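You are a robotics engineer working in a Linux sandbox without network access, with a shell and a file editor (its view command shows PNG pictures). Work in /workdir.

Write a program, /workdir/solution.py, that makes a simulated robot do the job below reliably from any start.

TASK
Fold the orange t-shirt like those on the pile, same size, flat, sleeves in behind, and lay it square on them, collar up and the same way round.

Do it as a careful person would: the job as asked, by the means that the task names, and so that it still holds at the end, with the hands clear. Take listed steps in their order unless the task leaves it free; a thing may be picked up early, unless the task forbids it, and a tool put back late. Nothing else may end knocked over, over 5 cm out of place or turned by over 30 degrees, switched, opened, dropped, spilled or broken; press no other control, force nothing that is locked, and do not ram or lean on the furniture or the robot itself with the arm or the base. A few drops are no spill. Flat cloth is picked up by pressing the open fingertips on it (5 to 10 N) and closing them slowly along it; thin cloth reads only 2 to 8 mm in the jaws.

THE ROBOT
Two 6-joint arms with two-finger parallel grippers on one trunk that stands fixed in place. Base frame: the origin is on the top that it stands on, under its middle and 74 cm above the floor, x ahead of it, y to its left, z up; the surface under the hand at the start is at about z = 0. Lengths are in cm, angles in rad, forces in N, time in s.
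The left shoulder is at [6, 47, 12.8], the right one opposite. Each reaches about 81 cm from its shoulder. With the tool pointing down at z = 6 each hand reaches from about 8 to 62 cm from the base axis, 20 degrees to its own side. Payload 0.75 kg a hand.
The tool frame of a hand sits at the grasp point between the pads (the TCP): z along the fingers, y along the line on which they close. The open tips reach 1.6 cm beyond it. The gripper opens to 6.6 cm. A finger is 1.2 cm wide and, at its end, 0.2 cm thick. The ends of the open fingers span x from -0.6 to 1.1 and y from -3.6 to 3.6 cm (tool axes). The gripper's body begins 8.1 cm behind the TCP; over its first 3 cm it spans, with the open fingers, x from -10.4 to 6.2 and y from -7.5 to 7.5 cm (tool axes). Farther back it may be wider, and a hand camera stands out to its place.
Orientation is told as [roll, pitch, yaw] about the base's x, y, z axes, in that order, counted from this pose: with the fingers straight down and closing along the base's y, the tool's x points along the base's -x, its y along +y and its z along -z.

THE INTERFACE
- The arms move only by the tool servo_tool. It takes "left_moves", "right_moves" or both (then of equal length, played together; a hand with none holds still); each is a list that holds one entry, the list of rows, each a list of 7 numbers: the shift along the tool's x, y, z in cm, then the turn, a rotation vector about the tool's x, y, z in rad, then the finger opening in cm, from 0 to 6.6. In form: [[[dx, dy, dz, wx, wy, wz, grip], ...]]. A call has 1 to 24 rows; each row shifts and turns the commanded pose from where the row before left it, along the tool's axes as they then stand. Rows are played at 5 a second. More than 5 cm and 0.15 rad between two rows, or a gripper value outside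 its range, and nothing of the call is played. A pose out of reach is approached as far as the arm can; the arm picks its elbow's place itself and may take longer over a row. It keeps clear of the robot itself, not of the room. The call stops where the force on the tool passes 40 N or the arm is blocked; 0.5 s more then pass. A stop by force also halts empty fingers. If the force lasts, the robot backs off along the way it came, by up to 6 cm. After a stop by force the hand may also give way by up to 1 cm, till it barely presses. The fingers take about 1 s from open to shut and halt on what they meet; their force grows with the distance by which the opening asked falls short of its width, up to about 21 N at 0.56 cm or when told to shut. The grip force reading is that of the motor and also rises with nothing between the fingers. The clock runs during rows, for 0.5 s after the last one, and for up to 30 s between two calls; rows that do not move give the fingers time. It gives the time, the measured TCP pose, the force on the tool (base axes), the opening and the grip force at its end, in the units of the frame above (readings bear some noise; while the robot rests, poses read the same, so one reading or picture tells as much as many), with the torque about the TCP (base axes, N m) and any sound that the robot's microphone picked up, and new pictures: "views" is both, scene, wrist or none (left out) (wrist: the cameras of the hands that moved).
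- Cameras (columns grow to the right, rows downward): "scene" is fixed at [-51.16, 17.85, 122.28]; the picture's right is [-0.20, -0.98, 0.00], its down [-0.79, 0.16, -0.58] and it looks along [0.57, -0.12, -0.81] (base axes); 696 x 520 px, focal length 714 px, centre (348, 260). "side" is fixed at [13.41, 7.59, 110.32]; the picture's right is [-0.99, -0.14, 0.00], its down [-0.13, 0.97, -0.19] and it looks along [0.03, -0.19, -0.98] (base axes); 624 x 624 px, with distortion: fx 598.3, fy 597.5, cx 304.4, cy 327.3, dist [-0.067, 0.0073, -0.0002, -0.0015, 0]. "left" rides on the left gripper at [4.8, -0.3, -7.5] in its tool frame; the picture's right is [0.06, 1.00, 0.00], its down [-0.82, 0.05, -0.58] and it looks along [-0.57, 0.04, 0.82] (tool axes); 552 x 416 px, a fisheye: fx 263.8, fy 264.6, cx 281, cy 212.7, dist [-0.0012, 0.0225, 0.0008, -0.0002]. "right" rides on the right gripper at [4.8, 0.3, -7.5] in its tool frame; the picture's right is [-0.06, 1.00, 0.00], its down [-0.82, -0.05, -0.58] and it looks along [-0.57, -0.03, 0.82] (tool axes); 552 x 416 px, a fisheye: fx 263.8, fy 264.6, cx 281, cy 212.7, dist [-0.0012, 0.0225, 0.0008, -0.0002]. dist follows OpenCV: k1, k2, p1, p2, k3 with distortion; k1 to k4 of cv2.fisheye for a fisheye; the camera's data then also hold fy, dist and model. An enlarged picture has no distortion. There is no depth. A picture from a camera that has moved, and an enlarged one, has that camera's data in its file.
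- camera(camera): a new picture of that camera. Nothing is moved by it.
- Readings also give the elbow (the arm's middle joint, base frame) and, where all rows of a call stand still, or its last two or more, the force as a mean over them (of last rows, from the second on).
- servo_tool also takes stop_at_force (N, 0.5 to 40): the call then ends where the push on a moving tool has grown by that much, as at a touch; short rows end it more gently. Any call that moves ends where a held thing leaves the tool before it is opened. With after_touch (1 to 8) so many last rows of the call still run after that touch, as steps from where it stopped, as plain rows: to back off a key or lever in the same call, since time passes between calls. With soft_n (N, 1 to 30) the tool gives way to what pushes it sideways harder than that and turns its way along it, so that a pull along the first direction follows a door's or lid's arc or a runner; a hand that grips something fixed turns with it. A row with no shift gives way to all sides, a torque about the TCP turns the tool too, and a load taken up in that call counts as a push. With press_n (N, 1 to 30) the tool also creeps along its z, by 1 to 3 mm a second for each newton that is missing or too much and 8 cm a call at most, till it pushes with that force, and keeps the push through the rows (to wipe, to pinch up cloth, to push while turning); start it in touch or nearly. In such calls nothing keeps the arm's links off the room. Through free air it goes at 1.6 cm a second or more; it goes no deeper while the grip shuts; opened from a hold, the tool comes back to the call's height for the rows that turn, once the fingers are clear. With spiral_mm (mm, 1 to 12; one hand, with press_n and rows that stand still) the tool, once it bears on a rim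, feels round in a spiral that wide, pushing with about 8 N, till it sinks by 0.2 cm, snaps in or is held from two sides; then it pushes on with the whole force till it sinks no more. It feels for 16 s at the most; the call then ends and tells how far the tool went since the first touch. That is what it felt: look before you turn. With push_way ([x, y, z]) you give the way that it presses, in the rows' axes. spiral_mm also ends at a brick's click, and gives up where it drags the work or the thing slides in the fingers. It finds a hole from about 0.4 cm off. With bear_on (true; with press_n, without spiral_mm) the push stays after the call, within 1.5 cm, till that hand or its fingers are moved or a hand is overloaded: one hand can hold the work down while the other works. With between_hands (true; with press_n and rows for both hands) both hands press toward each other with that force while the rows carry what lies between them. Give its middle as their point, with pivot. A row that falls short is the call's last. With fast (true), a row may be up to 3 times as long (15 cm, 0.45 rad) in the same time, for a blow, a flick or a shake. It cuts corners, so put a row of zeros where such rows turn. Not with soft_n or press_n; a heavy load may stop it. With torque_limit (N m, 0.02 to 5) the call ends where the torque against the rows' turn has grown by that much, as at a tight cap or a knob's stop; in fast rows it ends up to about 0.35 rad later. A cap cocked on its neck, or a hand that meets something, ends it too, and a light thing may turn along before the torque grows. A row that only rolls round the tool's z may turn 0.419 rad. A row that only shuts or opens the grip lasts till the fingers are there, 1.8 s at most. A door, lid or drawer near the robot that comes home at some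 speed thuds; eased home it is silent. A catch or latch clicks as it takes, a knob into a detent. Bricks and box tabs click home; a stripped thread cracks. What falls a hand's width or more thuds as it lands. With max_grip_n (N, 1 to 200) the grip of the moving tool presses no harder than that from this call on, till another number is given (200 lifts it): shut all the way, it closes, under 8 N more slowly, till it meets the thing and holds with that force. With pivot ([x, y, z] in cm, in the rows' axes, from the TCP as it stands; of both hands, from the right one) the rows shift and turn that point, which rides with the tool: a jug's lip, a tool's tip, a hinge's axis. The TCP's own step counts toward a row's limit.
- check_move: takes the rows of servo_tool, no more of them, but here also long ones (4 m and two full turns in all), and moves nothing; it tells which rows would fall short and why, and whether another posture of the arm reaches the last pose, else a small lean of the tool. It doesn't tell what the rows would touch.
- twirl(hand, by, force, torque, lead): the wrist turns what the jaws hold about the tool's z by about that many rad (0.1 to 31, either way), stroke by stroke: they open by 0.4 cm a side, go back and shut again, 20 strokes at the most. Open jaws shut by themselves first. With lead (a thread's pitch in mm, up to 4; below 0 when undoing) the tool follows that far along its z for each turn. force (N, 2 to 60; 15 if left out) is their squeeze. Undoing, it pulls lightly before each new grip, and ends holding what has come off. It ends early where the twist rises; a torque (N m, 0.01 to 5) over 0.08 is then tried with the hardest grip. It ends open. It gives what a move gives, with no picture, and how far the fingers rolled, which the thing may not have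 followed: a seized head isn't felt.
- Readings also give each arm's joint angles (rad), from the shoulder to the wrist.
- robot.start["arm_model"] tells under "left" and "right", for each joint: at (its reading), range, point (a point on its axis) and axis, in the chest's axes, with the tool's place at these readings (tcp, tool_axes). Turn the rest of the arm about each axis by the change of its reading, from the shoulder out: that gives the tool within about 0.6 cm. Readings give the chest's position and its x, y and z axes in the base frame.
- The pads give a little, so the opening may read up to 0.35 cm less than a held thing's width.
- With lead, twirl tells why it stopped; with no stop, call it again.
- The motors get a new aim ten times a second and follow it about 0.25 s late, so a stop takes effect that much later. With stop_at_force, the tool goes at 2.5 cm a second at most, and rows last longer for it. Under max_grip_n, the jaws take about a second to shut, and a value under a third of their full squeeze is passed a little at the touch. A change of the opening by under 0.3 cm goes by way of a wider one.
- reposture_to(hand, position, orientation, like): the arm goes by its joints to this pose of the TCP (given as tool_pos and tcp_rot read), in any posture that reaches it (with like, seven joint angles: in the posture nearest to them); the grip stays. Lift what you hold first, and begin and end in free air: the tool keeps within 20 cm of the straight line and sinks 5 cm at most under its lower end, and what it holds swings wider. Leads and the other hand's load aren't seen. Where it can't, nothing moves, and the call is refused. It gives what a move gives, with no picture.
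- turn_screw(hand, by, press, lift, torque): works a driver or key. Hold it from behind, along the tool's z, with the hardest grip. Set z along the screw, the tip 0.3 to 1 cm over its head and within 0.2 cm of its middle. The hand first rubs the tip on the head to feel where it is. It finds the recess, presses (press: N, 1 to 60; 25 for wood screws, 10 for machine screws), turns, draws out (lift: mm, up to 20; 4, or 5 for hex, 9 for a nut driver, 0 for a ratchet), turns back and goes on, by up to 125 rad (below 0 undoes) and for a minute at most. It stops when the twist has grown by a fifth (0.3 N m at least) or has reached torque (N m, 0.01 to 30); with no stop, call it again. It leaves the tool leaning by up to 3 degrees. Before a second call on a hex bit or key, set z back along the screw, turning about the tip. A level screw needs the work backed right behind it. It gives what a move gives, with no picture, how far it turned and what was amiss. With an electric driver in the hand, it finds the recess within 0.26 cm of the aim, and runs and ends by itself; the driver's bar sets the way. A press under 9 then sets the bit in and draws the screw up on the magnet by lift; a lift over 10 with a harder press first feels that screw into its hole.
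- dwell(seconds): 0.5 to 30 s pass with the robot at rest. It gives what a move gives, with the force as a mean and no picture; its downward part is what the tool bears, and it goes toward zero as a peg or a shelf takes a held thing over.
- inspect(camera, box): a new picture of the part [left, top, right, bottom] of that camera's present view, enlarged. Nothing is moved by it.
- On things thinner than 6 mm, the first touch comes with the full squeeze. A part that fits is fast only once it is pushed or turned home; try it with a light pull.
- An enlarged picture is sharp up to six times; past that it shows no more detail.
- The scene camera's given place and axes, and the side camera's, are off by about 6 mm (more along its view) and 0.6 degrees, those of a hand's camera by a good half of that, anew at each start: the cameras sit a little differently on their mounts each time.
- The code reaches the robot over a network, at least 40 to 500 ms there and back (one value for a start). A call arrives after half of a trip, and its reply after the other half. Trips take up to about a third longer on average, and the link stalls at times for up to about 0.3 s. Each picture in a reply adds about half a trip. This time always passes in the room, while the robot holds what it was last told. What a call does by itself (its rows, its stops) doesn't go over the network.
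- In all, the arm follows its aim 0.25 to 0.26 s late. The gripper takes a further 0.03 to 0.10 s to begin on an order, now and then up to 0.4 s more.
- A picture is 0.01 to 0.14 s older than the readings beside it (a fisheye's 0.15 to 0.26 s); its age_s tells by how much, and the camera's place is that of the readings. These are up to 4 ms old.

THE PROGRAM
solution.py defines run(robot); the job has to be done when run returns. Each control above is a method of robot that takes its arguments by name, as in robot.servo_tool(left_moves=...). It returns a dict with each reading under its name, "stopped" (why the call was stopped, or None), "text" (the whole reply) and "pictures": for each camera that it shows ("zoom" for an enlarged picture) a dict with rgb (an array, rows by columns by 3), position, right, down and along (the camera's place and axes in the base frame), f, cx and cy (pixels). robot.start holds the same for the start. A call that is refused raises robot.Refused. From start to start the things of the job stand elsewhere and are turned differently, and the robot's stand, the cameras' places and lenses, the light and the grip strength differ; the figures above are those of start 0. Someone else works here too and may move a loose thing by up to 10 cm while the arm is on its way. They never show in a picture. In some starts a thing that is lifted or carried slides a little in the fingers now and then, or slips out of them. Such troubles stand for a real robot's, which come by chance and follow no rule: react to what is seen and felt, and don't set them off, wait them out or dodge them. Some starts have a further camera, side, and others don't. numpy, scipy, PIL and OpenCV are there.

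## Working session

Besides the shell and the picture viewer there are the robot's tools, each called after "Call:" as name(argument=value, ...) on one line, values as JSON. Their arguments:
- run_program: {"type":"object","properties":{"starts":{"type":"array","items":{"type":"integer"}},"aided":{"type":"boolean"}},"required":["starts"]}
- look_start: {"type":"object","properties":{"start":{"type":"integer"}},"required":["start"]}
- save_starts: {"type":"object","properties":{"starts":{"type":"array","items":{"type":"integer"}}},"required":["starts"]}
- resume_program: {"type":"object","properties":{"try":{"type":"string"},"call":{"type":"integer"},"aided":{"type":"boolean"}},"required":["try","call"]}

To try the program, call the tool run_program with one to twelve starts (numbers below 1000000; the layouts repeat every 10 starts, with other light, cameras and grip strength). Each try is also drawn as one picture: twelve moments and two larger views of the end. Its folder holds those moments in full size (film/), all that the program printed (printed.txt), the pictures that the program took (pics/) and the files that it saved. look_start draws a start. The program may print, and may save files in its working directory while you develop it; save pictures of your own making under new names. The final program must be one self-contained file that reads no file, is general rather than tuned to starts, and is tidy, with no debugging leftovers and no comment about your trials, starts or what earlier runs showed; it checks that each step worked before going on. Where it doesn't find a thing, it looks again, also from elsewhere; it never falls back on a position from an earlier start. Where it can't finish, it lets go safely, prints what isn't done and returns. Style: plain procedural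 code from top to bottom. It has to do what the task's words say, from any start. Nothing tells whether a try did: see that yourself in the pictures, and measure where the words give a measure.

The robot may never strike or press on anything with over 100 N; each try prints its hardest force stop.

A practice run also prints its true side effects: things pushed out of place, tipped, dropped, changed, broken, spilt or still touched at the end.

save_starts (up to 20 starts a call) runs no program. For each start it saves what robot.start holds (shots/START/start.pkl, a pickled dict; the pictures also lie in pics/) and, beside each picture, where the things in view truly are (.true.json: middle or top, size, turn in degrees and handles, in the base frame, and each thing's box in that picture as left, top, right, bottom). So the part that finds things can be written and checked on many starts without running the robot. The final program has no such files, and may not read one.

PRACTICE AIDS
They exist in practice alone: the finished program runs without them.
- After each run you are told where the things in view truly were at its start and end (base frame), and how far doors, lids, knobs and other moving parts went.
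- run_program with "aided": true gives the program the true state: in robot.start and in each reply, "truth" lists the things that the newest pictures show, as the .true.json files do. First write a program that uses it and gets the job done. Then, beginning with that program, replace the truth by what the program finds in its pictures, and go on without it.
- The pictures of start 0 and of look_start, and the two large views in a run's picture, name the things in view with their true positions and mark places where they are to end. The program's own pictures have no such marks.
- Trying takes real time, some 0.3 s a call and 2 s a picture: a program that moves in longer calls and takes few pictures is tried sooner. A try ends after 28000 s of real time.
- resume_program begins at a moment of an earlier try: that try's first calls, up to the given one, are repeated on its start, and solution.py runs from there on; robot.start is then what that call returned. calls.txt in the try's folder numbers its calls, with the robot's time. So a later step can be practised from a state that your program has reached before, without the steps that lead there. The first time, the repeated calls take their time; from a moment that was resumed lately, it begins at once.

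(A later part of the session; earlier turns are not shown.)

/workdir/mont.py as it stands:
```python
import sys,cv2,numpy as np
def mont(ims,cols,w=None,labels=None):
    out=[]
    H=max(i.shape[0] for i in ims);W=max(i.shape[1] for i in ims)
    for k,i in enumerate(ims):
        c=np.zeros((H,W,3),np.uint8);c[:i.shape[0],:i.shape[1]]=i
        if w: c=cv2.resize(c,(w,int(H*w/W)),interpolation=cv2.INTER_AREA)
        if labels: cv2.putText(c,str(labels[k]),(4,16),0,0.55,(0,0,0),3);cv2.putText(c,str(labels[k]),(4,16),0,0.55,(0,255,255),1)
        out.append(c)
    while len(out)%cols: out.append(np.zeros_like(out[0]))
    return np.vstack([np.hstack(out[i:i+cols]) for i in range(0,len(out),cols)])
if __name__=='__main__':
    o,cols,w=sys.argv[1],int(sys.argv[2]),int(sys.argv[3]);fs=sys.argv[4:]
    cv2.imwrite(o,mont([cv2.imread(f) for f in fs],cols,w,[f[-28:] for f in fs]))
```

View /workdir/v/a.png

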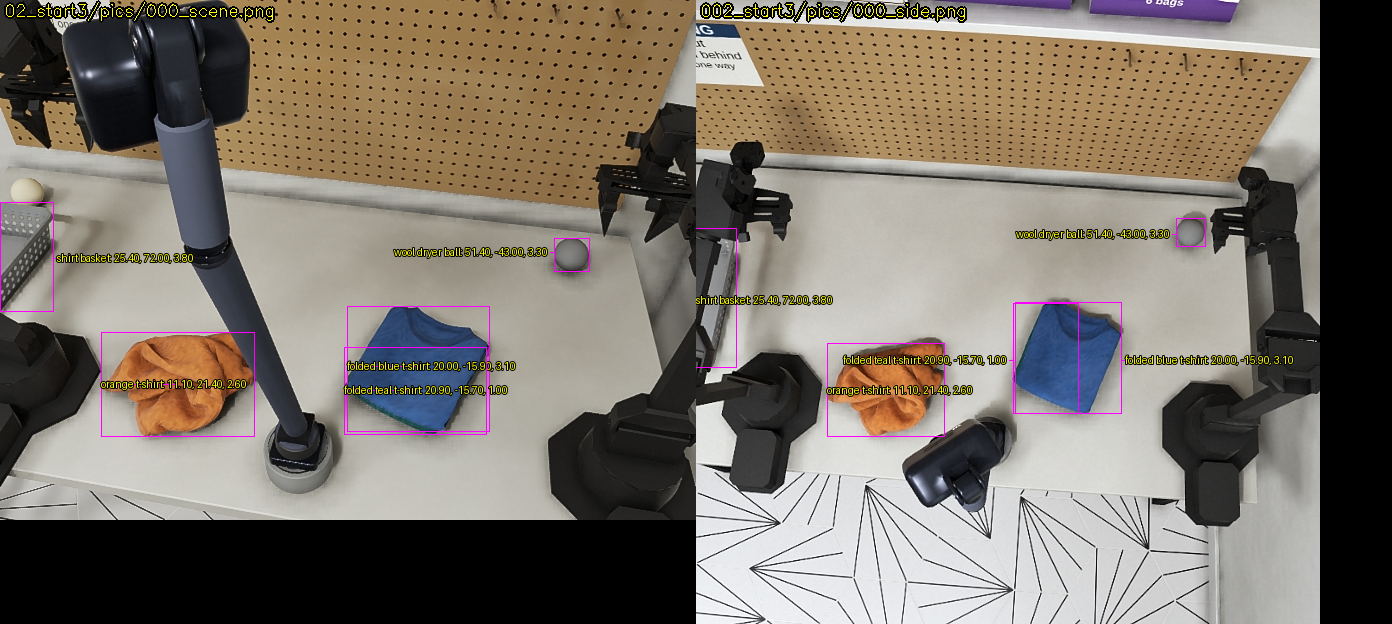

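```bash
cd /workdir; mkdir -p dev; cat > dev/base.py <<'E'
import time, pickle
import cv2
import numpy as np
from scipy.spatial.transform import Rotation as Rot

DOWN = np.diag([-1.0, 1.0, -1.0])
SHOULDER = {"left": np.array([6, 47, 12.8]), "right": np.array([6, -47, 12.8])}
S = {}

def project(cam, pts):
    d = np.asarray(pts, float) - np.asarray(cam["position"])
    x, y, z = (d @ np.asarray(cam[k]) for k in ("right", "down", "along"))
    k = cam.get("dist")
    if cam.get("model") == "fisheye":
        r = np.hypot(x, y) + 1e-9
        t = np.arctan2(r, z)
        s = t * (1 + k[0]*t**2 + k[1]*t**4 + k[2]*t**6 + k[3]*t**8) / r
        u, v = x*s, y*s
    else:
        z = np.maximum(z, 1e-3)
        u, v = x/z, y/z
        if k is not None:
            r2 = np.minimum(u*u+v*v, 2)
            s = 1+k[0]*r2+k[1]*r2**2+k[4]*r2**3
            u, v = u*s+2*k[2]*u*v+k[3]*(r2+2*u*u), v*s+k[2]*(r2+2*v*v)+2*k[3]*u*v
    return np.stack([cam["cx"]+cam["f"]*u, cam["cy"]+cam.get("fy", cam["f"])*v], -1)

def topview(cam, z=0.5, box=(-10, 62, -45, 65), res=8):
    xs = box[1]-(np.arange(int((box[1]-box[0])*res))+.5)/res
    ys = box[3]-(np.arange(int((box[3]-box[2])*res))+.5)/res
    X, Y = np.meshgrid(xs, ys, indexing="ij")
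    uv = project(cam, np.stack([X, Y, np.full_like(X, z)], -1)).astype(np.float32)
    return cv2.remap(cam["rgb"], uv[..., 0], uv[..., 1], cv2.INTER_LINEAR)

def rot_of(rpy):
    return Rot.from_euler("xyz", rpy).as_matrix() @ DOWN

def orient(yaw, tilt=0.0, toward=0.0):
    """degrees; fingers lean by tilt toward the bearing 'toward'"""
    a = np.radians(toward)
    lean = Rot.from_rotvec(np.radians(tilt)*np.array([np.sin(a), -np.cos(a), 0]))
    return (lean*Rot.from_euler("z", np.radians(yaw))).as_matrix() @ DOWN

def bearing(h, p):
    return np.degrees(np.arctan2(p[1]-SHOULDER[h][1], p[0]-SHOULDER[h][0]))

def begin(robot):
    S["robot"] = robot; S["last"] = robot.start; S["t0"] = time.time(); S["n"] = 0
    for h in SHOULDER:
        S[h] = [np.array(robot.start[h+"_tool_pos"], float), rot_of(robot.start[h+"_tcp_rot"]), 6.6 if robot.start[h+"_finger_gap"] > 3 else 0.0]

def log(r, hands, tag=""):
    for h in hands:
        e = Rot.from_matrix(rot_of(r[h+"_tcp_rot"]) @ S[h][1].T).as_rotvec()
        print(f"[{time.time()-S['t0']:.0f}s clk {r['clock']}] {tag} {h} cmd {np.round(S[h][0],1)} err {np.round(np.array(r[h+'_tool_pos'])-S[h][0],2)} {np.round(np.degrees(e),1)} F {r[h+'_ft_force']} gap {r[h+'_finger_gap']} {r[h+'_grasp_force']} q {r[h+'_joint angles']} stop {r['stopped']}")

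def rows_between(a, b, n):
    out = []
    w = Rot.from_matrix(a[1].T @ b[1]).as_rotvec()/n
    step = (b[0]-a[0])/n
    R = a[1]
    for i in range(n):
        out.append([*(R.T @ step), *w, float(np.clip(a[2]+(b[2]-a[2])*(i+1)/n, 0, 6.6))])
        R = R @ Rot.from_rotvec(w).as_matrix()
    return out

def move(left=None, right=None, step=4.5, hold=0, minrows=1, tag="", **kw):
    """left/right: list of (pos, R, grip) waypoints with None = keep"""
    paths = {h: p for h, p in (("left", left), ("right", right)) if p is not None}
    paths = {h: (p if isinstance(p, list) else [p]) for h, p in paths.items()}
    rows = {h: [] for h in paths}
    turn = 0.43 if kw.get("fast") else 0.145
    for i in range(max(len(p) for p in paths.values())):
        goal = {}
        n = minrows
        for h, p in paths.items():
            w = p[min(i, len(p)-1)]
            goal[h] = [S[h][k] if w[k] is None else (np.array(w[k], float) if k < 2 else w[k]) for k in range(3)]
            n = max(n, np.linalg.norm(goal[h][0]-S[h][0])/step, Rot.from_matrix(S[h][1].T @ goal[h][1]).magnitude()/turn)
        for h in paths:
            rows[h] += rows_between(S[h], goal[h], int(np.ceil(n)))
            S[h] = goal[h]
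    for h in paths:
        rows[h] += [[0]*6+[S[h][2]]]*hold
    total = len(rows[h])
    for i in range(0, total, 24):
        r = S["robot"].servo_tool(**{h+"_moves": [[[float(x) for x in row] for row in rows[h][i:i+24]]] for h in paths}, **kw)
        if r["stopped"]:
            print("STOP", r["text"]); break
    S["last"] = r
    log(r, paths, tag)
    return r

def snap(name, cams=("scene", "side")):
    out = {"pictures": {}, "last": {k: v for k, v in S["last"].items() if k != "pictures"}}
    for c in cams:
        r = S["robot"].camera(camera=c)
        out["pictures"].update(r["pictures"])
        for t in (r.get("truth") or []):
            if isinstance(t, dict) and t["name"].startswith("orange"): out["truth"] = t
    print(f"[{time.time()-S['t0']:.0f}s] snap", name, out.get("truth"))
    pickle.dump(out, open(f"s{S['n']:02d}_{name}.pkl", "wb")); S["n"] += 1
    return out
E
cat > dev/e1.py <<'E'
def run(robot):
    import os
    begin(robot); print(os.getcwd(), robot.start.get("truth"))
    r=move(left=([30,30,25],orient(-30),None)); print(r["text"])
    r=move(left=(None,None,None))
    r=move(left=(None,None,None))
    p=[19,14,10]
    move(left=(p,orient(-45),5.0))
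    snap("above",("left","side"))
    r=move(left=([19,14,3],None,None))
    r=move(left=([19,14,0],None,None),stop_at_force=5); print(r["text"])
    S["left"][0]=np.array(r["left_tool_pos"])
    r=move(left=(None,None,None))
    snap("touch",("left","side"))
    r=move(left=(None,None,0),minrows=8,hold=2,press_n=6); print(r["text"])
    S["left"][0]=np.array(r["left_tool_pos"])
    snap("shut",("left",))
    move(left=([22,15,20],None,None))
    snap("up",("left","scene","side"))
    move(left=([33,12,55],orient(-50,70,-50),None))
    snap("hang",("left","scene","side"))
E
cat dev/base.py dev/e1.py > solution.py
```

```text
(no output)
```

Call:
run_program(starts=[1], aided=true)

```text
start 1: the program ran to its end; ended at 27 s after 21 calls; force stops 0; side effects: kid tee is still touched; picture: runs/003_start1/film.png
truly, at the start (base frame, cm): orange t-shirt middle [11.1, 21.4, 2.6], its own corners (two of the hem, then the upper outer ends) [[12.9, 20.7, 0.1], [9.5, 26.5, 0.1], [7.3, 30.1, 0.5], [17.8, 14.1, 0.1]], the middle of its top edge [11.1, 32.9, 0.1], 24% lying open; wool dryer ball middle [51.4, -43.0, 3.3], turned -94.0 degrees; folded blue t-shirt middle [22.7, -12.1, 3.1], turned -59.0 degrees; folded teal t-shirt middle [23.3, -11.6, 1.0], turned -62.0 degrees
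truly, at the end (base frame, cm): orange t-shirt middle [30.8, 13.5, 29.8], its own corners (two of the hem, then the upper outer ends) [[38.5, 11.1, 25.1], [26.3, 10.5, 8.7], [25.3, 16.2, 8.7], [32.4, 12.4, 51.8]], the middle of its top edge [36.1, 16.0, 30.9], 11% lying open; wool dryer ball middle [51.4, -43.0, 3.3], turned -94.0 degrees; folded blue t-shirt middle [22.7, -12.1, 3.1], turned -59.0 degrees; folded teal t-shirt middle [23.3, -11.6, 1.0], turned -62.0 degrees
21.2, 12.4, 0.7], [14.5, 32.4, 0.8]], 'top_z': 7.3, 'own_corners': [[12.9, 20.7, 0.1], [9.5, 26.5, 0.1], [7.3, 30.1, 0.5], [17.8, 14.1, 0.1]], 'lies_open': 0.24, 'neck': [11.1, 32.9, 0.1]}
[57s clk 17.9]  left cmd [19.5 13.7  2. ] err [ 0.09 -0.43 -0.08] [-1.5 -0.8 -0.1] F [-0.1, -1.1, 9.8] gap 0.39 31.6 q [1.19, 0.222, 0.0, 2.03, -0.005, 0.859, 0.407] stop None
clock: 17.9
left_tool_pos: [19.58, 13.31, 1.88]
left_tcp_rot: [-0.009, -0.029, -0.787]
left_ft_force: [-0.1, -1.1, 9.8]
left_mean force: [-0.11, -0.66, 8.28]
left_torque: [0.15, 0.05, 0.04]
left_finger_gap: 0.39
left_grasp_force: 31.6
left_joint angles: [1.19, 0.222, 0.0, 2.03, -0.005, 0.859, 0.407]
left_elbow: [10.58, 35.5, 40.79]
right_tool_pos: [39.43, -46.95, 20.2]
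right_tcp_rot: [-0.002, 0.019, 0.007]
right_ft_force: [0.7, -0.3, 1.2]
right_mean force: [0.48, -0.15, 0.12]
right_torque: [0.05, 0.0, -0.01]
right_finger_gap: 6.6
right_grasp_force: 0.1
right_joint angles: [0.003, -0.065, 0.0, 1.735, -0.002, 1.492, -0.005]
right_elbow: [10.0, -47.01, 43.11]
left joints allow a turn about the tool's z of: [3.316, -2.618]
chest position: [-0.01, -0.01, 12.81]
chest axes: [[1.0, 0.0, 0.0001], [0.0, 1.0, 0.0], [-0.0001, 0.0, 1.0]]
[61s] snap shut {'name': 'orange t-shirt', 'centre': [11.2, 21.3, 2.6], 'corners': [[0.0, 24.9, 0.5], [4.8, 13.5, 3.1], [20.7, 11.4, 2.0], [13.0, 33.2, 0.2]], 'top_z': 7.3, 'own_corners': [[12.9, 20.7, 0.1], [9.5, 26.5, 0.1], [7.3, 30.1, 0.5], [17.8, 14.5, 0.4]], 'lies_open': 0.23, 'neck': [11.2, 32.8, 0.1]}
[76s clk 20.4]  left cmd [22. 15. 20.] err [-0.43  0.69 -1.38] [ 0.6 -0.  -0.2] F [-0.4, 0.2, -3.8] gap 0.39 31.9 q [1.112, -0.017, 0.0, 1.731, -0.003, 1.436, 0.323] stop None
[86s] snap up {'name': 'orange t-shirt', 'centre': [12.6, 21.1, 5.8], 'corners': [[-0.2, 22.2, 0.4], [6.1, 13.1, 3.7], [22.9, 14.0, 18.9], [12.6, 33.1, 0.2]], 'top_z': 20.4, 'own_corners': [[13.8, 20.7, 0.1], [9.5, 26.2, 0.1], [6.9, 29.5, 0.7], [20.0, 17.0, 17.3]], 'lies_open': 0.21, 'neck': [15.1, 28.3, 1.6]}
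[105s clk 24.8]  left cmd [33. 12. 55.] err [-0.64  1.09 -1.05] [ 0.2  0.5 -0.1] F [-3.6, 3.1, -7.0] gap 0.37 32.1 q [0.935, -0.197, 0.0, 1.143, -0.066, 0.986, 0.063] stop None
[114s] snap hang {'name': 'orange t-shirt', 'centre': [31.2, 13.3, 29.8], 'corners': [[26.6, 18.0, 12.6], [26.1, 5.7, 14.0], [38.2, 10.4, 24.4], [36.9, 17.7, 25.7]], 'top_z': 56.1, 'own_corners': [[39.1, 12.0, 25.3], [27.4, 9.7, 8.6], [25.9, 15.1, 8.6], [32.4, 12.4, 51.8]], 'lies_open': 0.11, 'neck': [36.3, 16.3, 30.9]}
```

```bash
cd /workdir; ls -R runs/003_start1; cat runs/003_start1/calls.txt | cut -c1-200; grep -E "^\[|^/|STOP|stop" runs/003_start1/printed.txt | cut -c1-260
```

```text
runs/003_start1:
calls.txt
film
film.png
pics
printed.txt
s00_above.pkl
s01_touch.pkl
s02_shut.pkl
s03_up.pkl
s04_hang.pkl
solution.py

runs/003_start1/film:
00_0s.png
01_6s.png
02_6s.png
03_11s.png
04_11s.png
05_18s.png
06_18s.png
07_21s.png
08_21s.png
09_26s.png
10_26s.png
11_27s.png

runs/003_start1/pics:
000_left.json
000_left.png
000_right.json
000_right.png
000_scene.json
000_scene.png
000_side.json
000_side.png
006_left.json
006_left.png
007_side.json
007_side.png
012_left.json
012_left.png
013_side.json
013_side.png
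016_left.json
016_left.png
018_left.json
018_left.png
019_scene.json
019_scene.png
020_side.json
020_side.png
022_left.json
022_left.png
023_scene.json
023_scene.png
024_side.json
024_side.png
1 1.6 s servo_tool
2 2.7 s servo_tool
3 3.7 s servo_tool
4 5.8 s servo_tool
5 6.2 s camera
6 6.7 s camera
7 8.2 s servo_tool
8 10.1 s servo_tool
9 11.2 s servo_tool
10 11.6 s camera
11 12.2 s camera
12 17.9 s servo_tool
13 18.2 s camera
14 20.4 s servo_tool
15 20.7 s camera
16 21.3 s camera
17 21.9 s camera
18 24.8 s servo_tool
19 25.2 s camera
20 25.7 s camera
21 26.3 s camera
/workdir/runs/003_start1 [{'name': 'orange t-shirt', 'centre': [11.1, 21.4, 2.6], 'corners': [[0.0, 24.9, 0.5], [4.9, 13.5, 3.1], [21.0, 12.3, 0.7], [14.5, 32.4, 0.8]], 'top_z': 7.3, 'own_corners': [[12.9, 20.7, 0.1], [9.5, 26.5, 0.1], [7.3, 30.1, 0.5], [17.8,
[1s clk 1.6]  left cmd [30. 30. 25.] err [-0.04 -0.16  0.35] [-0.2 -0.3  0.1] F [-0.3, -1.7, 2.1] gap 6.6 0.3 q [0.621, -0.216, 0.0, 1.723, 0.0, 1.63, 0.099] stop None
[1s clk 2.7]  left cmd [30. 30. 25.] err [ 0.   -0.16  0.3 ] [-0.2 -0.3  0.1] F [-1.1, -0.9, 2.3] gap 6.6 0.2 q [0.621, -0.215, 0.0, 1.723, 0.0, 1.628, 0.098] stop None
[2s clk 3.7]  left cmd [30. 30. 25.] err [-0.02 -0.14  0.28] [-0.2 -0.3  0.1] F [-1.3, -1.2, 2.9] gap 6.6 0.1 q [0.621, -0.215, 0.0, 1.723, 0.0, 1.628, 0.098] stop None
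[4s clk 5.8]  left cmd [19. 14. 10.] err [ 0.27  0.5  -0.11] [ 0.8 -0.2  0.1] F [-2.5, 5.3, -0.7] gap 4.99 0.1 q [1.189, 0.072, 0.0, 1.929, -0.009, 1.155, 0.407] stop None
[7s] snap above {'name': 'orange t-shirt', 'centre': [11.1, 21.4, 2.6], 'corners': [[0.0, 24.9, 0.5], [4.9, 13.5, 3.1], [21.0, 12.3, 0.7], [14.5, 32.4, 0.8]], 'top_z': 7.3, 'own_corners': [[12.9, 20.7, 0.1], [9.5, 26.5, 0.1], [7.3, 30.1, 0.5], [17.8, 14.1, 0.1
[9s clk 8.2]  left cmd [19. 14.  3.] err [ 0.43 -0.09  0.44] [-0.  -0.4 -0.1] F [0.8, -0.9, 2.7] gap 4.99 0.0 q [1.189, 0.19, 0.0, 2.014, -0.009, 0.937, 0.407] stop None
STOP clock: 10.1
stopped in row 1 (left hand): the force on the tool changed by as much as was asked; the commanded pose now lies on the row's line, as far along as the tool got
[17s clk 10.1]  left cmd [19. 14.  0.] err [ 0.49 -0.26  1.96] [-0.4 -0.5  0. ] F [-1.6, 1.6, 1.4] gap 4.99 0.3 q [1.189, 0.22, 0.0, 2.03, -0.007, 0.885, 0.407] stop stopped in row 1 (left hand): the force on the tool changed by as much as was asked; the comma
stopped in row 1 (left hand): the force on the tool changed by as much as was asked; the commanded pose now lies on the row's line, as far along as the tool got
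[21s clk 11.2]  left cmd [19.5 13.7  2. ] err [0.   0.01 0.01] [-0.3 -0.4  0. ] F [-1.3, 1.2, 0.9] gap 4.99 0.1 q [1.189, 0.22, 0.0, 2.028, -0.007, 0.887, 0.407] stop None
[29s] snap touch {'name': 'orange t-shirt', 'centre': [11.1, 21.4, 2.5], 'corners': [[0.0, 24.9, 0.5], [4.9, 13.5, 3.1], [21.2, 12.4, 0.7], [14.5, 32.4, 0.8]], 'top_z': 7.3, 'own_corners': [[12.9, 20.7, 0.1], [9.5, 26.5, 0.1], [7.3, 30.1, 0.5], [17.8, 14.1, 0.
[57s clk 17.9]  left cmd [19.5 13.7  2. ] err [ 0.09 -0.43 -0.08] [-1.5 -0.8 -0.1] F [-0.1, -1.1, 9.8] gap 0.39 31.6 q [1.19, 0.222, 0.0, 2.03, -0.005, 0.859, 0.407] stop None
[61s] snap shut {'name': 'orange t-shirt', 'centre': [11.2, 21.3, 2.6], 'corners': [[0.0, 24.9, 0.5], [4.8, 13.5, 3.1], [20.7, 11.4, 2.0], [13.0, 33.2, 0.2]], 'top_z': 7.3, 'own_corners': [[12.9, 20.7, 0.1], [9.5, 26.5, 0.1], [7.3, 30.1, 0.5], [17.8, 14.5, 0.4
[76s clk 20.4]  left cmd [22. 15. 20.] err [-0.43  0.69 -1.38] [ 0.6 -0.  -0.2] F [-0.4, 0.2, -3.8] gap 0.39 31.9 q [1.112, -0.017, 0.0, 1.731, -0.003, 1.436, 0.323] stop None
[86s] snap up {'name': 'orange t-shirt', 'centre': [12.6, 21.1, 5.8], 'corners': [[-0.2, 22.2, 0.4], [6.1, 13.1, 3.7], [22.9, 14.0, 18.9], [12.6, 33.1, 0.2]], 'top_z': 20.4, 'own_corners': [[13.8, 20.7, 0.1], [9.5, 26.2, 0.1], [6.9, 29.5, 0.7], [20.0, 17.0, 17
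[105s clk 24.8]  left cmd [33. 12. 55.] err [-0.64  1.09 -1.05] [ 0.2  0.5 -0.1] F [-3.6, 3.1, -7.0] gap 0.37 32.1 q [0.935, -0.197, 0.0, 1.143, -0.066, 0.986, 0.063] stop None
[114s] snap hang {'name': 'orange t-shirt', 'centre': [31.2, 13.3, 29.8], 'corners': [[26.6, 18.0, 12.6], [26.1, 5.7, 14.0], [38.2, 10.4, 24.4], [36.9, 17.7, 25.7]], 'top_z': 56.1, 'own_corners': [[39.1, 12.0, 25.3], [27.4, 9.7, 8.6], [25.9, 15.1, 8.6], [32.4,
```

View /workdir/runs/003_start1/film.png

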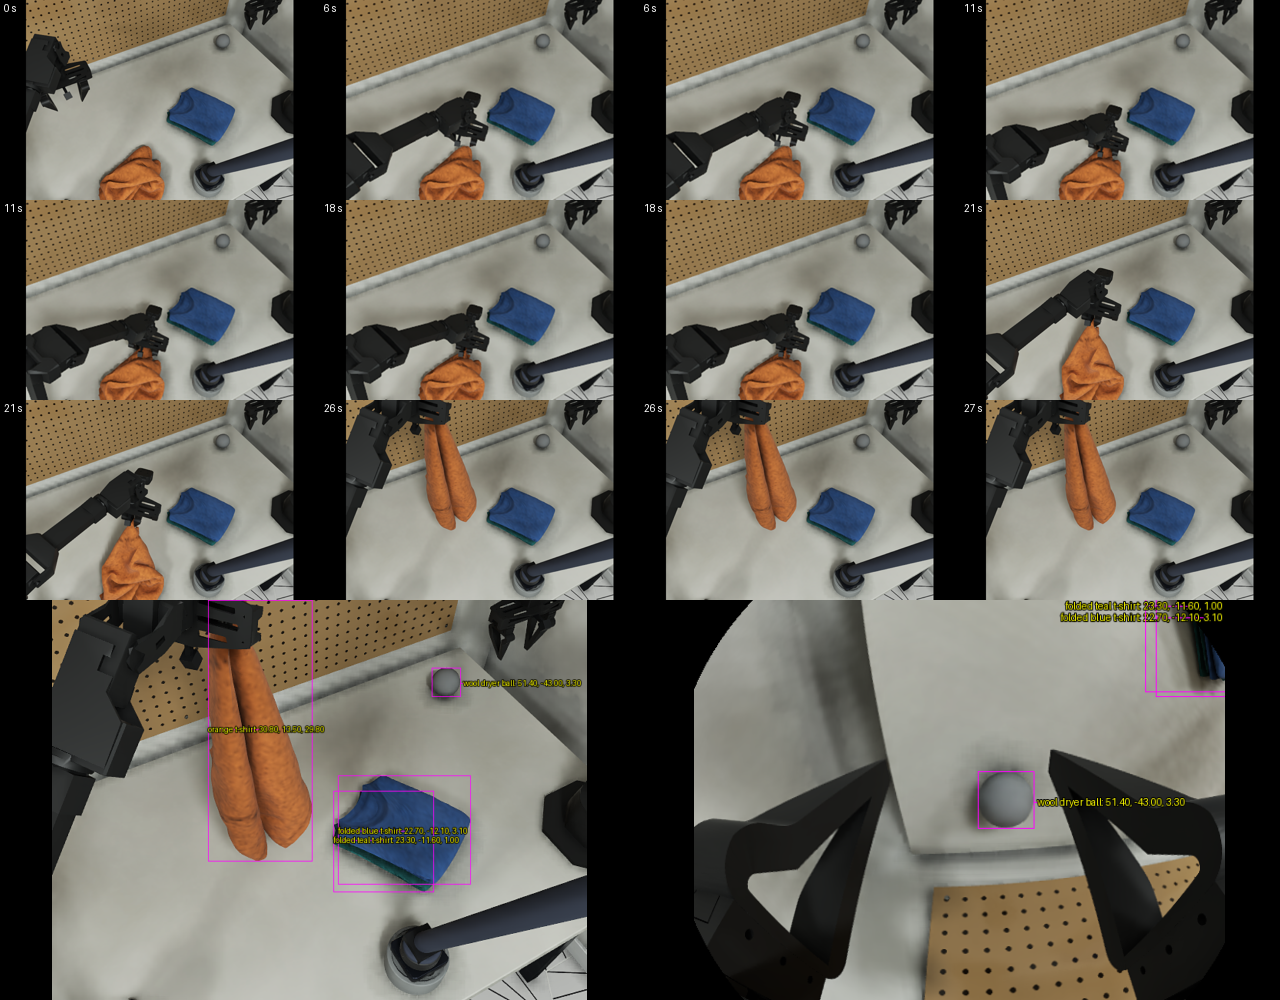

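```bash
cd /workdir; python mont.py v/a.png 3 620 runs/003_start1/pics/{006_left,012_left,016_left,018_left,022_left,024_side}.png
```

```text
(no output)
```

View /workdir/v/a.png

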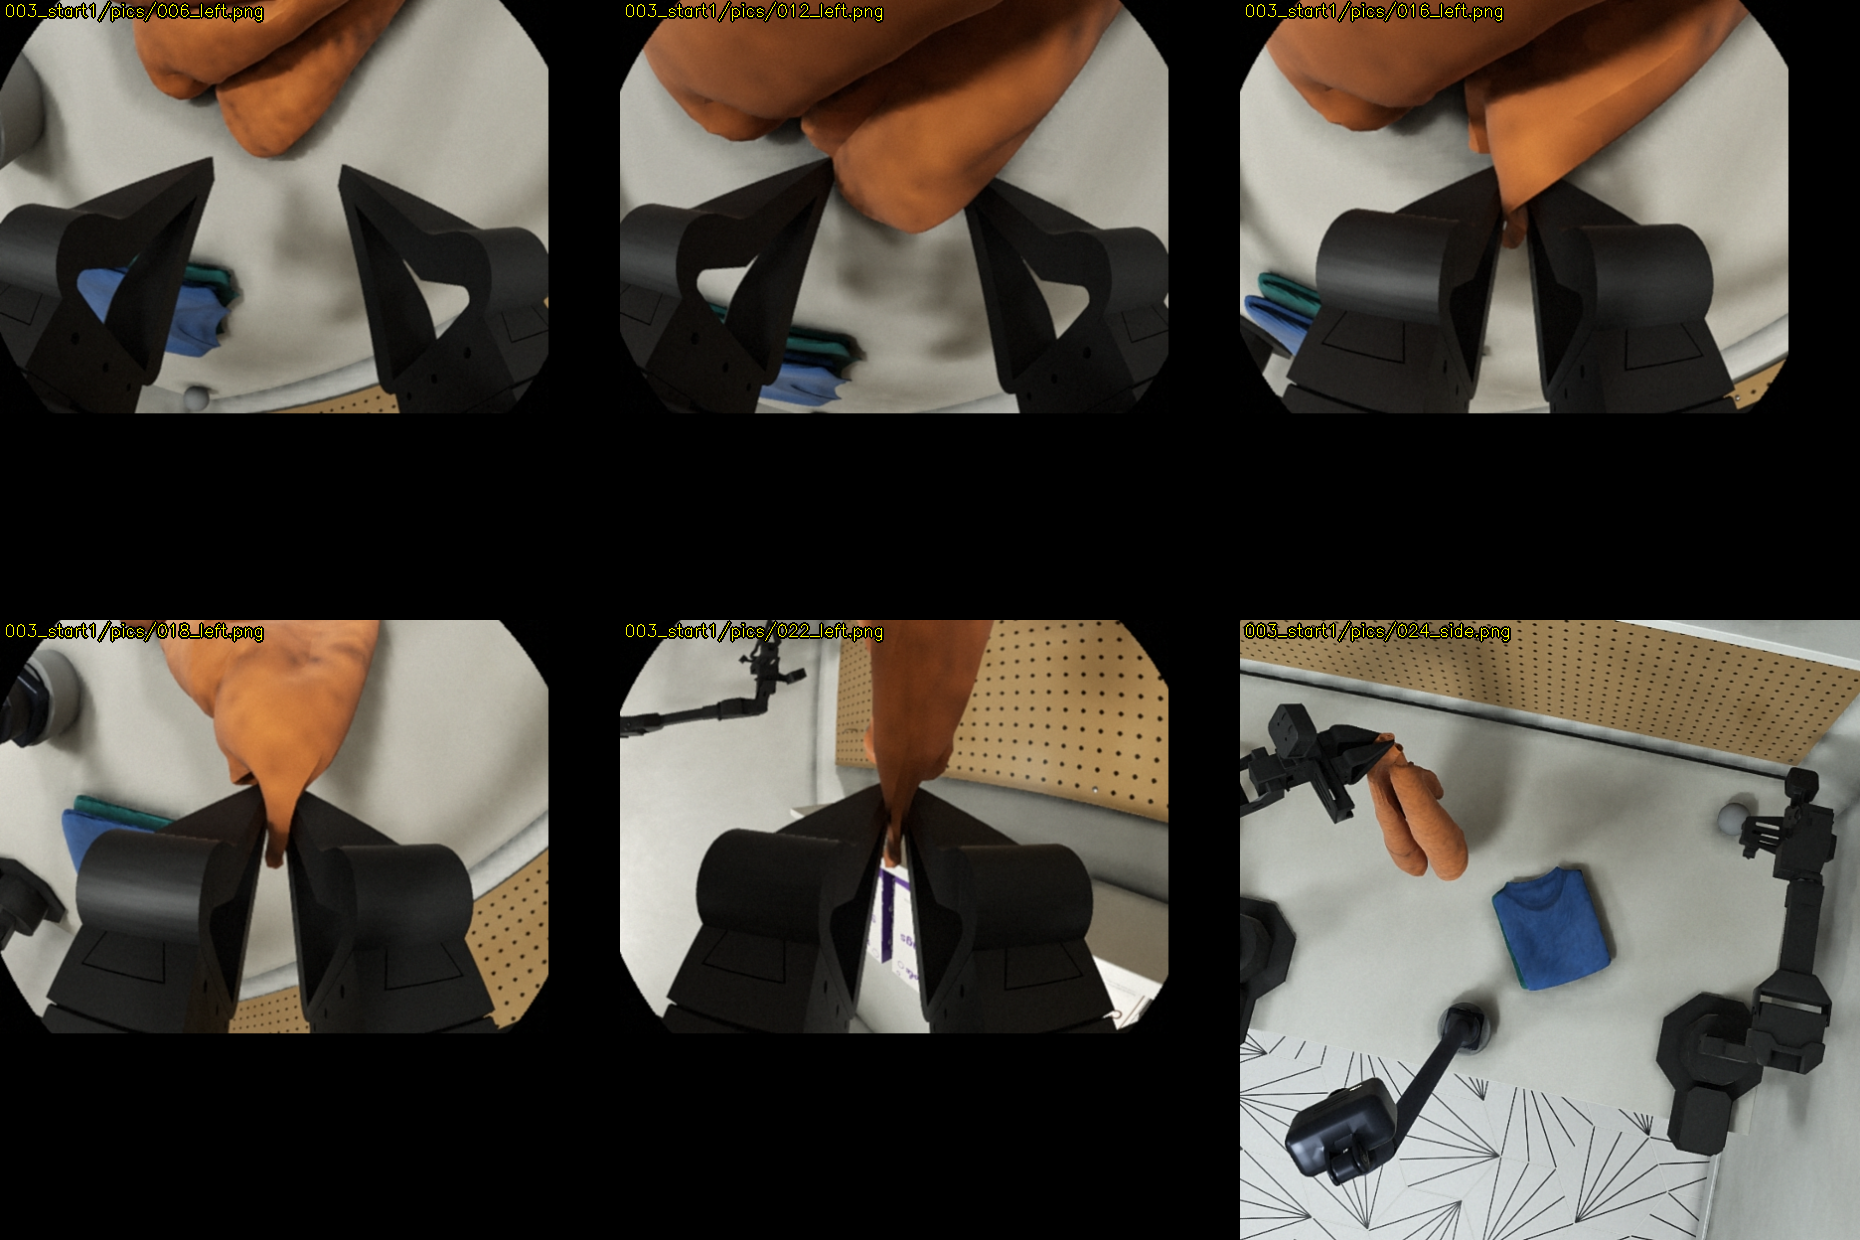

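```bash
cd /workdir; cat >> dev/base.py <<'E'

def sync(h):
    r=S["last"]
    S[h][0]=np.array(r[h+"_tool_pos"])-np.array(r[h+"_ft_force"])/10

def truth():
    for c in ("side","scene"):
        for t in S["robot"].camera(camera=c).get("truth") or []:
            if t["name"].startswith("orange"): return t

def lean_for(h,p):
    d=np.hypot(*(np.array(p[:2])-SHOULDER[h][:2]))
    return float(np.degrees(np.arcsin(np.clip((d-54)/20,0,0.65))))

def pinch(h,p,yaw=None,gap=4.0,z=0):
    b=bearing(h,p)
    R=orient(b if yaw is None else yaw,lean_for(h,p),b)
    tip=np.array([p[0],p[1],z])-1.6*R[:,2]
    move(**{h:[(tip+[0,0,8],R,gap),(tip+[0,0,1.5],R,gap),(tip+[0,0,0.2],R,gap)]},tag="down")
    r=move(**{h:(None,None,0)},minrows=5,hold=1,press_n=5,push_way=[float(x) for x in R.T@[0,0,-1]],tag="pinch")
    sync(h)
    return r
E
cat > dev/e2.py <<'E'
def run(robot):
    begin(robot); sync("left")
    move(left=[([42,-3,47],orient(-55,60,-55),None),([42,-2,43],None,None),([42,12,20],orient(-45,20,-45),None),([42,32,6],orient(-30),None)],step=3)
    t=snap("laid")["truth"]
    p=np.array(t["own_corners"][2])
    move(right=([p[0],p[1]-8,20],orient(45),None))
    snap("r",("right",))
    pinch("right",p+[0,1,0])
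    move(left=([42,28,25],orient(-60,20,-40),None),right=([42,-8,25],orient(60,20,40),None))
    move(left=([40,20,45],orient(-70,45,-40),None),right=([40,-20,45],orient(70,45,40),None))
    snap("spread")
E
cat dev/base.py dev/e2.py > solution.py
```

```text
(no output)
```

Call:
resume_program(try="003_start1", call=18, aided=true)

```text
start 1: the program ran to its end; ended at 44 s after 12 calls; force stops 0; side effects: kid tee is still touched; picture: runs/004_start1/film.png
truly, at the start (base frame, cm): orange t-shirt middle [11.1, 21.4, 2.6], its own corners (two of the hem, then the upper outer ends) [[12.9, 20.7, 0.1], [9.5, 26.5, 0.1], [7.3, 30.1, 0.5], [17.8, 14.1, 0.1]], the middle of its top edge [11.1, 32.9, 0.1], 24% lying open; wool dryer ball middle [51.4, -43.0, 3.3], turned -94.0 degrees; folded blue t-shirt middle [22.7, -12.1, 3.1], turned -59.0 degrees; folded teal t-shirt middle [23.3, -11.6, 1.0], turned -62.0 degrees
truly, at the end (base frame, cm): orange t-shirt middle [26.5, 5.6, 48.8], its own corners (two of the hem, then the upper outer ends) [[19.1, 23.6, 39.6], [26.8, 4.5, 24.2], [39.8, -18.1, 43.3], [21.0, 16.6, 66.8]], the middle of its top edge [25.3, 3.3, 49.1], 15% lying open
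[16s clk 28.6]  left cmd [42. 32.  6.] err [  3.97 -30.72  36.35] [-38.7 -40.1 -17.6] F [-1.5, 1.9, -0.1] gap 0.37 31.7 q [0.822, 0.536, 0.0, 0.386, 0.096, 1.257, -0.017] stop None
[22s] snap laid {'name': 'orange t-shirt', 'centre': [43.4, 1.6, 18.1], 'corners': [[34.4, 2.9, 0.1], [41.0, -6.7, 4.5], [52.1, -0.1, 13.4], [43.9, 7.4, 8.5]], 'top_z': 44.1, 'own_corners': [[52.1, -0.1, 13.4], [36.9, -3.2, 0.2], [34.4, 2.9, 0.1], [45.6, 0.9, 39.8]], 'lies_open': 0.13, 'neck': [48.6, 4.5, 19.1]}
[36s clk 32.6]  right cmd [34.4 -5.1 20. ] err [ 0.01 -0.12 -0.39] [-1.2 -0.2 -0.4] F [-6.7, -9.4, -4.9] gap 6.6 0.0 q [0.979, 0.569, 0.0, 0.843, -0.014, 1.745, 0.195] stop None
[39s] snap r {'name': 'orange t-shirt', 'centre': [43.6, 1.8, 18.1], 'corners': [[34.6, 3.1, 0.2], [40.3, -6.0, 3.6], [52.7, 0.3, 13.4], [45.3, 7.5, 11.3]], 'top_z': 44.1, 'own_corners': [[52.7, 0.3, 13.4], [36.8, -3.1, 0.2], [34.6, 3.1, 0.2], [45.6, 0.9, 39.7]], 'lies_open': 0.13, 'neck': [49.0, 4.7, 19.1]}
[51s clk 35.4] down right cmd [34.2  3.6  1.8] err [ 0.66 -0.29  0.1 ] [-0.5 -0.7 -0.4] F [0.9, 1.8, 2.7] gap 4.05 0.0 q [1.054, 0.768, 0.0, 1.101, -0.017, 1.058, 0.005] stop None
[68s clk 38.5] pinch right cmd [34.2  3.6  1.8] err [ 0.88 -0.16 -0.02] [-0.1 -1.3 -0.3] F [0.0, -2.3, 7.4] gap 0.21 23.2 q [1.054, 0.77, 0.0, 1.105, -0.023, 1.042, 0.003] stop None
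[84s clk 40.9]  left cmd [42. 28. 25.] err [ -6.82 -17.29  29.19] [-38.3 -39.4 -17.2] F [5.3, -6.0, 7.4] gap 0.37 32.0 q [0.843, -0.127, 0.0, 1.127, 0.157, 0.846, -0.564] stop None
[84s clk 40.9]  right cmd [42. -8. 25.] err [-0.9   0.21 -1.16] [-2.1  0.9  0.1] F [1.3, 1.0, -2.6] gap 0.21 22.8 q [0.867, 0.391, 0.0, 1.026, -0.068, 1.419, -0.185] stop None
[104s clk 43.2]  left cmd [40. 20. 45.] err [-20.36  -2.4   22.43] [-37.5 -39.7 -17.8] F [2.9, -1.3, -0.8] gap 0.37 32.1 q [1.339, -0.443, 0.0, 1.201, -0.522, 0.714, -0.26] stop None
[104s clk 43.2]  right cmd [ 40. -20.  45.] err [-0.9   1.1  -0.57] [-1.   0.6  0.6] F [-2.1, 1.7, -3.4] gap 0.21 22.9 q [0.705, -0.065, 0.0, 1.084, -0.003, 1.358, -0.531] stop None
[118s] snap spread {'name': 'orange t-shirt', 'centre': [26.8, 5.7, 48.8], 'corners': [[16.1, 18.6, 36.9], [39.2, -19.4, 43.3], [40.1, -17.8, 43.3], [21.3, 22.9, 39.2]], 'top_z': 69.6, 'own_corners': [[21.3, 22.9, 39.2], [28.7, 5.5, 24.2], [39.8, -18.1, 43.3], [21.0, 16.6, 66.8]], 'lies_open': 0.15, 'neck': [25.3, 3.3, 49.1]}
```

```bash
cd /workdir; cat > last.sh <<'E'
#!/bin/bash
# montage of the program's own pictures of a run
d=${1:-$(ls -d runs/* | tail -1)}
python mont.py v/a.png ${2:-4} ${3:-480} $(ls $d/pics/*.png | grep -v /000_ | grep -E "${4:-.}")
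E
chmod +x last.sh; ./last.sh "" 3 620
```

```text
(no output)
```

View /workdir/v/a.png

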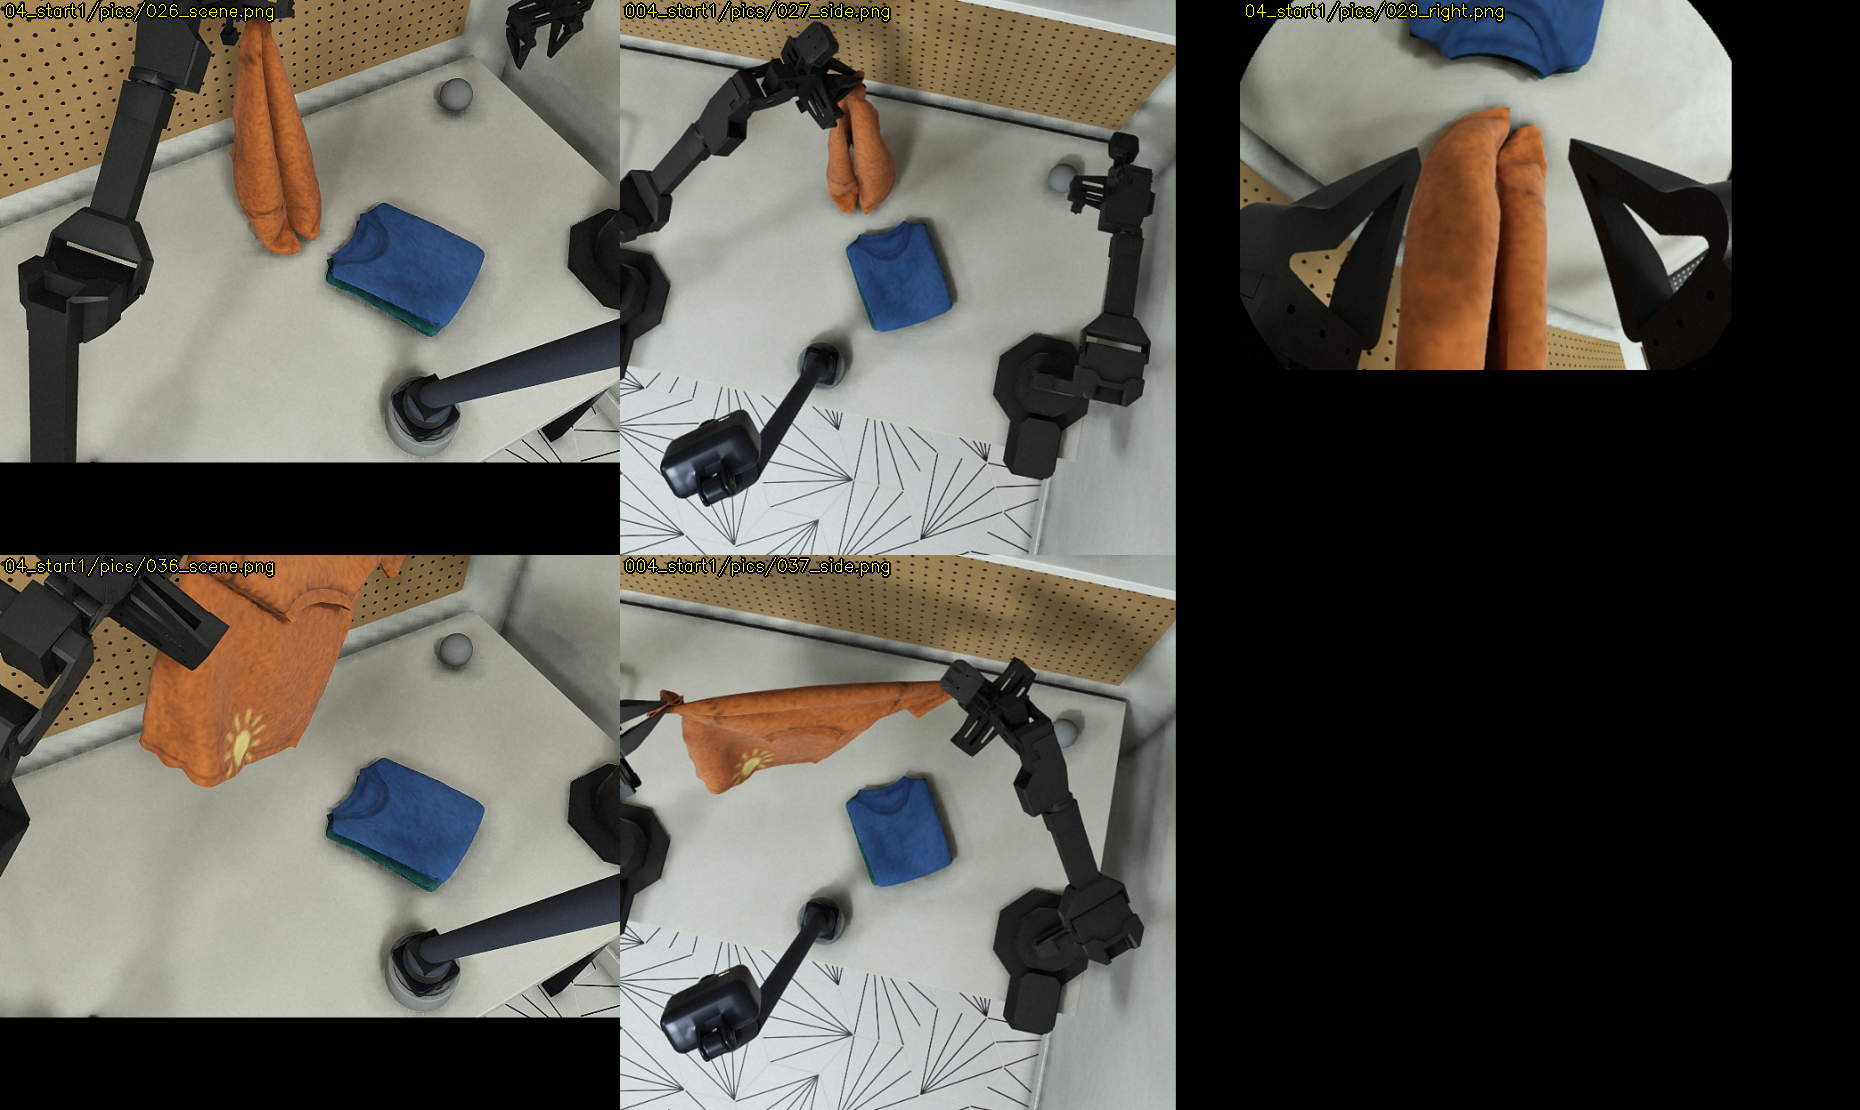

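```bash
cd /workdir; cat > t.py <<'E'
import sys; sys.path.insert(0,'dev')
from base import *
from mont import mont
ims=[]
for s in (2,5,7,1):
    d=pickle.load(open(f'shots/{s}/start.pkl','rb'))
    im=topview(d['pictures']['side'],0,(-15,70,-60,90),6)[...,::-1].copy()
    for x in range(-10,71,10): cv2.line(im,(0,(70-x)*6),(900,(70-x)*6),(0,255,0),1); cv2.putText(im,str(x),(0,(70-x)*6),0,.4,(0,0,255))
    for y in range(-60,91,10): cv2.line(im,((90-y)*6,0),((90-y)*6,600),(0,255,0),1); cv2.putText(im,str(y),((90-y)*6,500),0,.4,(0,0,255))
    ims.append(im)
for s in (4,15):
    d=pickle.load(open(f'shots/{s}/start.pkl','rb'));c=d['pictures']['side'];im=c['rgb'][...,::-1].copy()
    for x,col in ((60,(255,0,0)),(50,(0,0,255)),(45,(0,255,0))):
        for z in range(0,81,10):
            u,v=project(c,[x,0,z]).astype(int);cv2.circle(im,(u,v),2,col,-1);cv2.putText(im,str(z),(u+(x-45)*3+3,v),0,.35,col)
    ims.append(cv2.resize(im[:354],None,fx=1.44,fy=1.44))
cv2.imwrite('v/a.png',mont(ims,2))
E
python t.py
```

```text
(no output)
```

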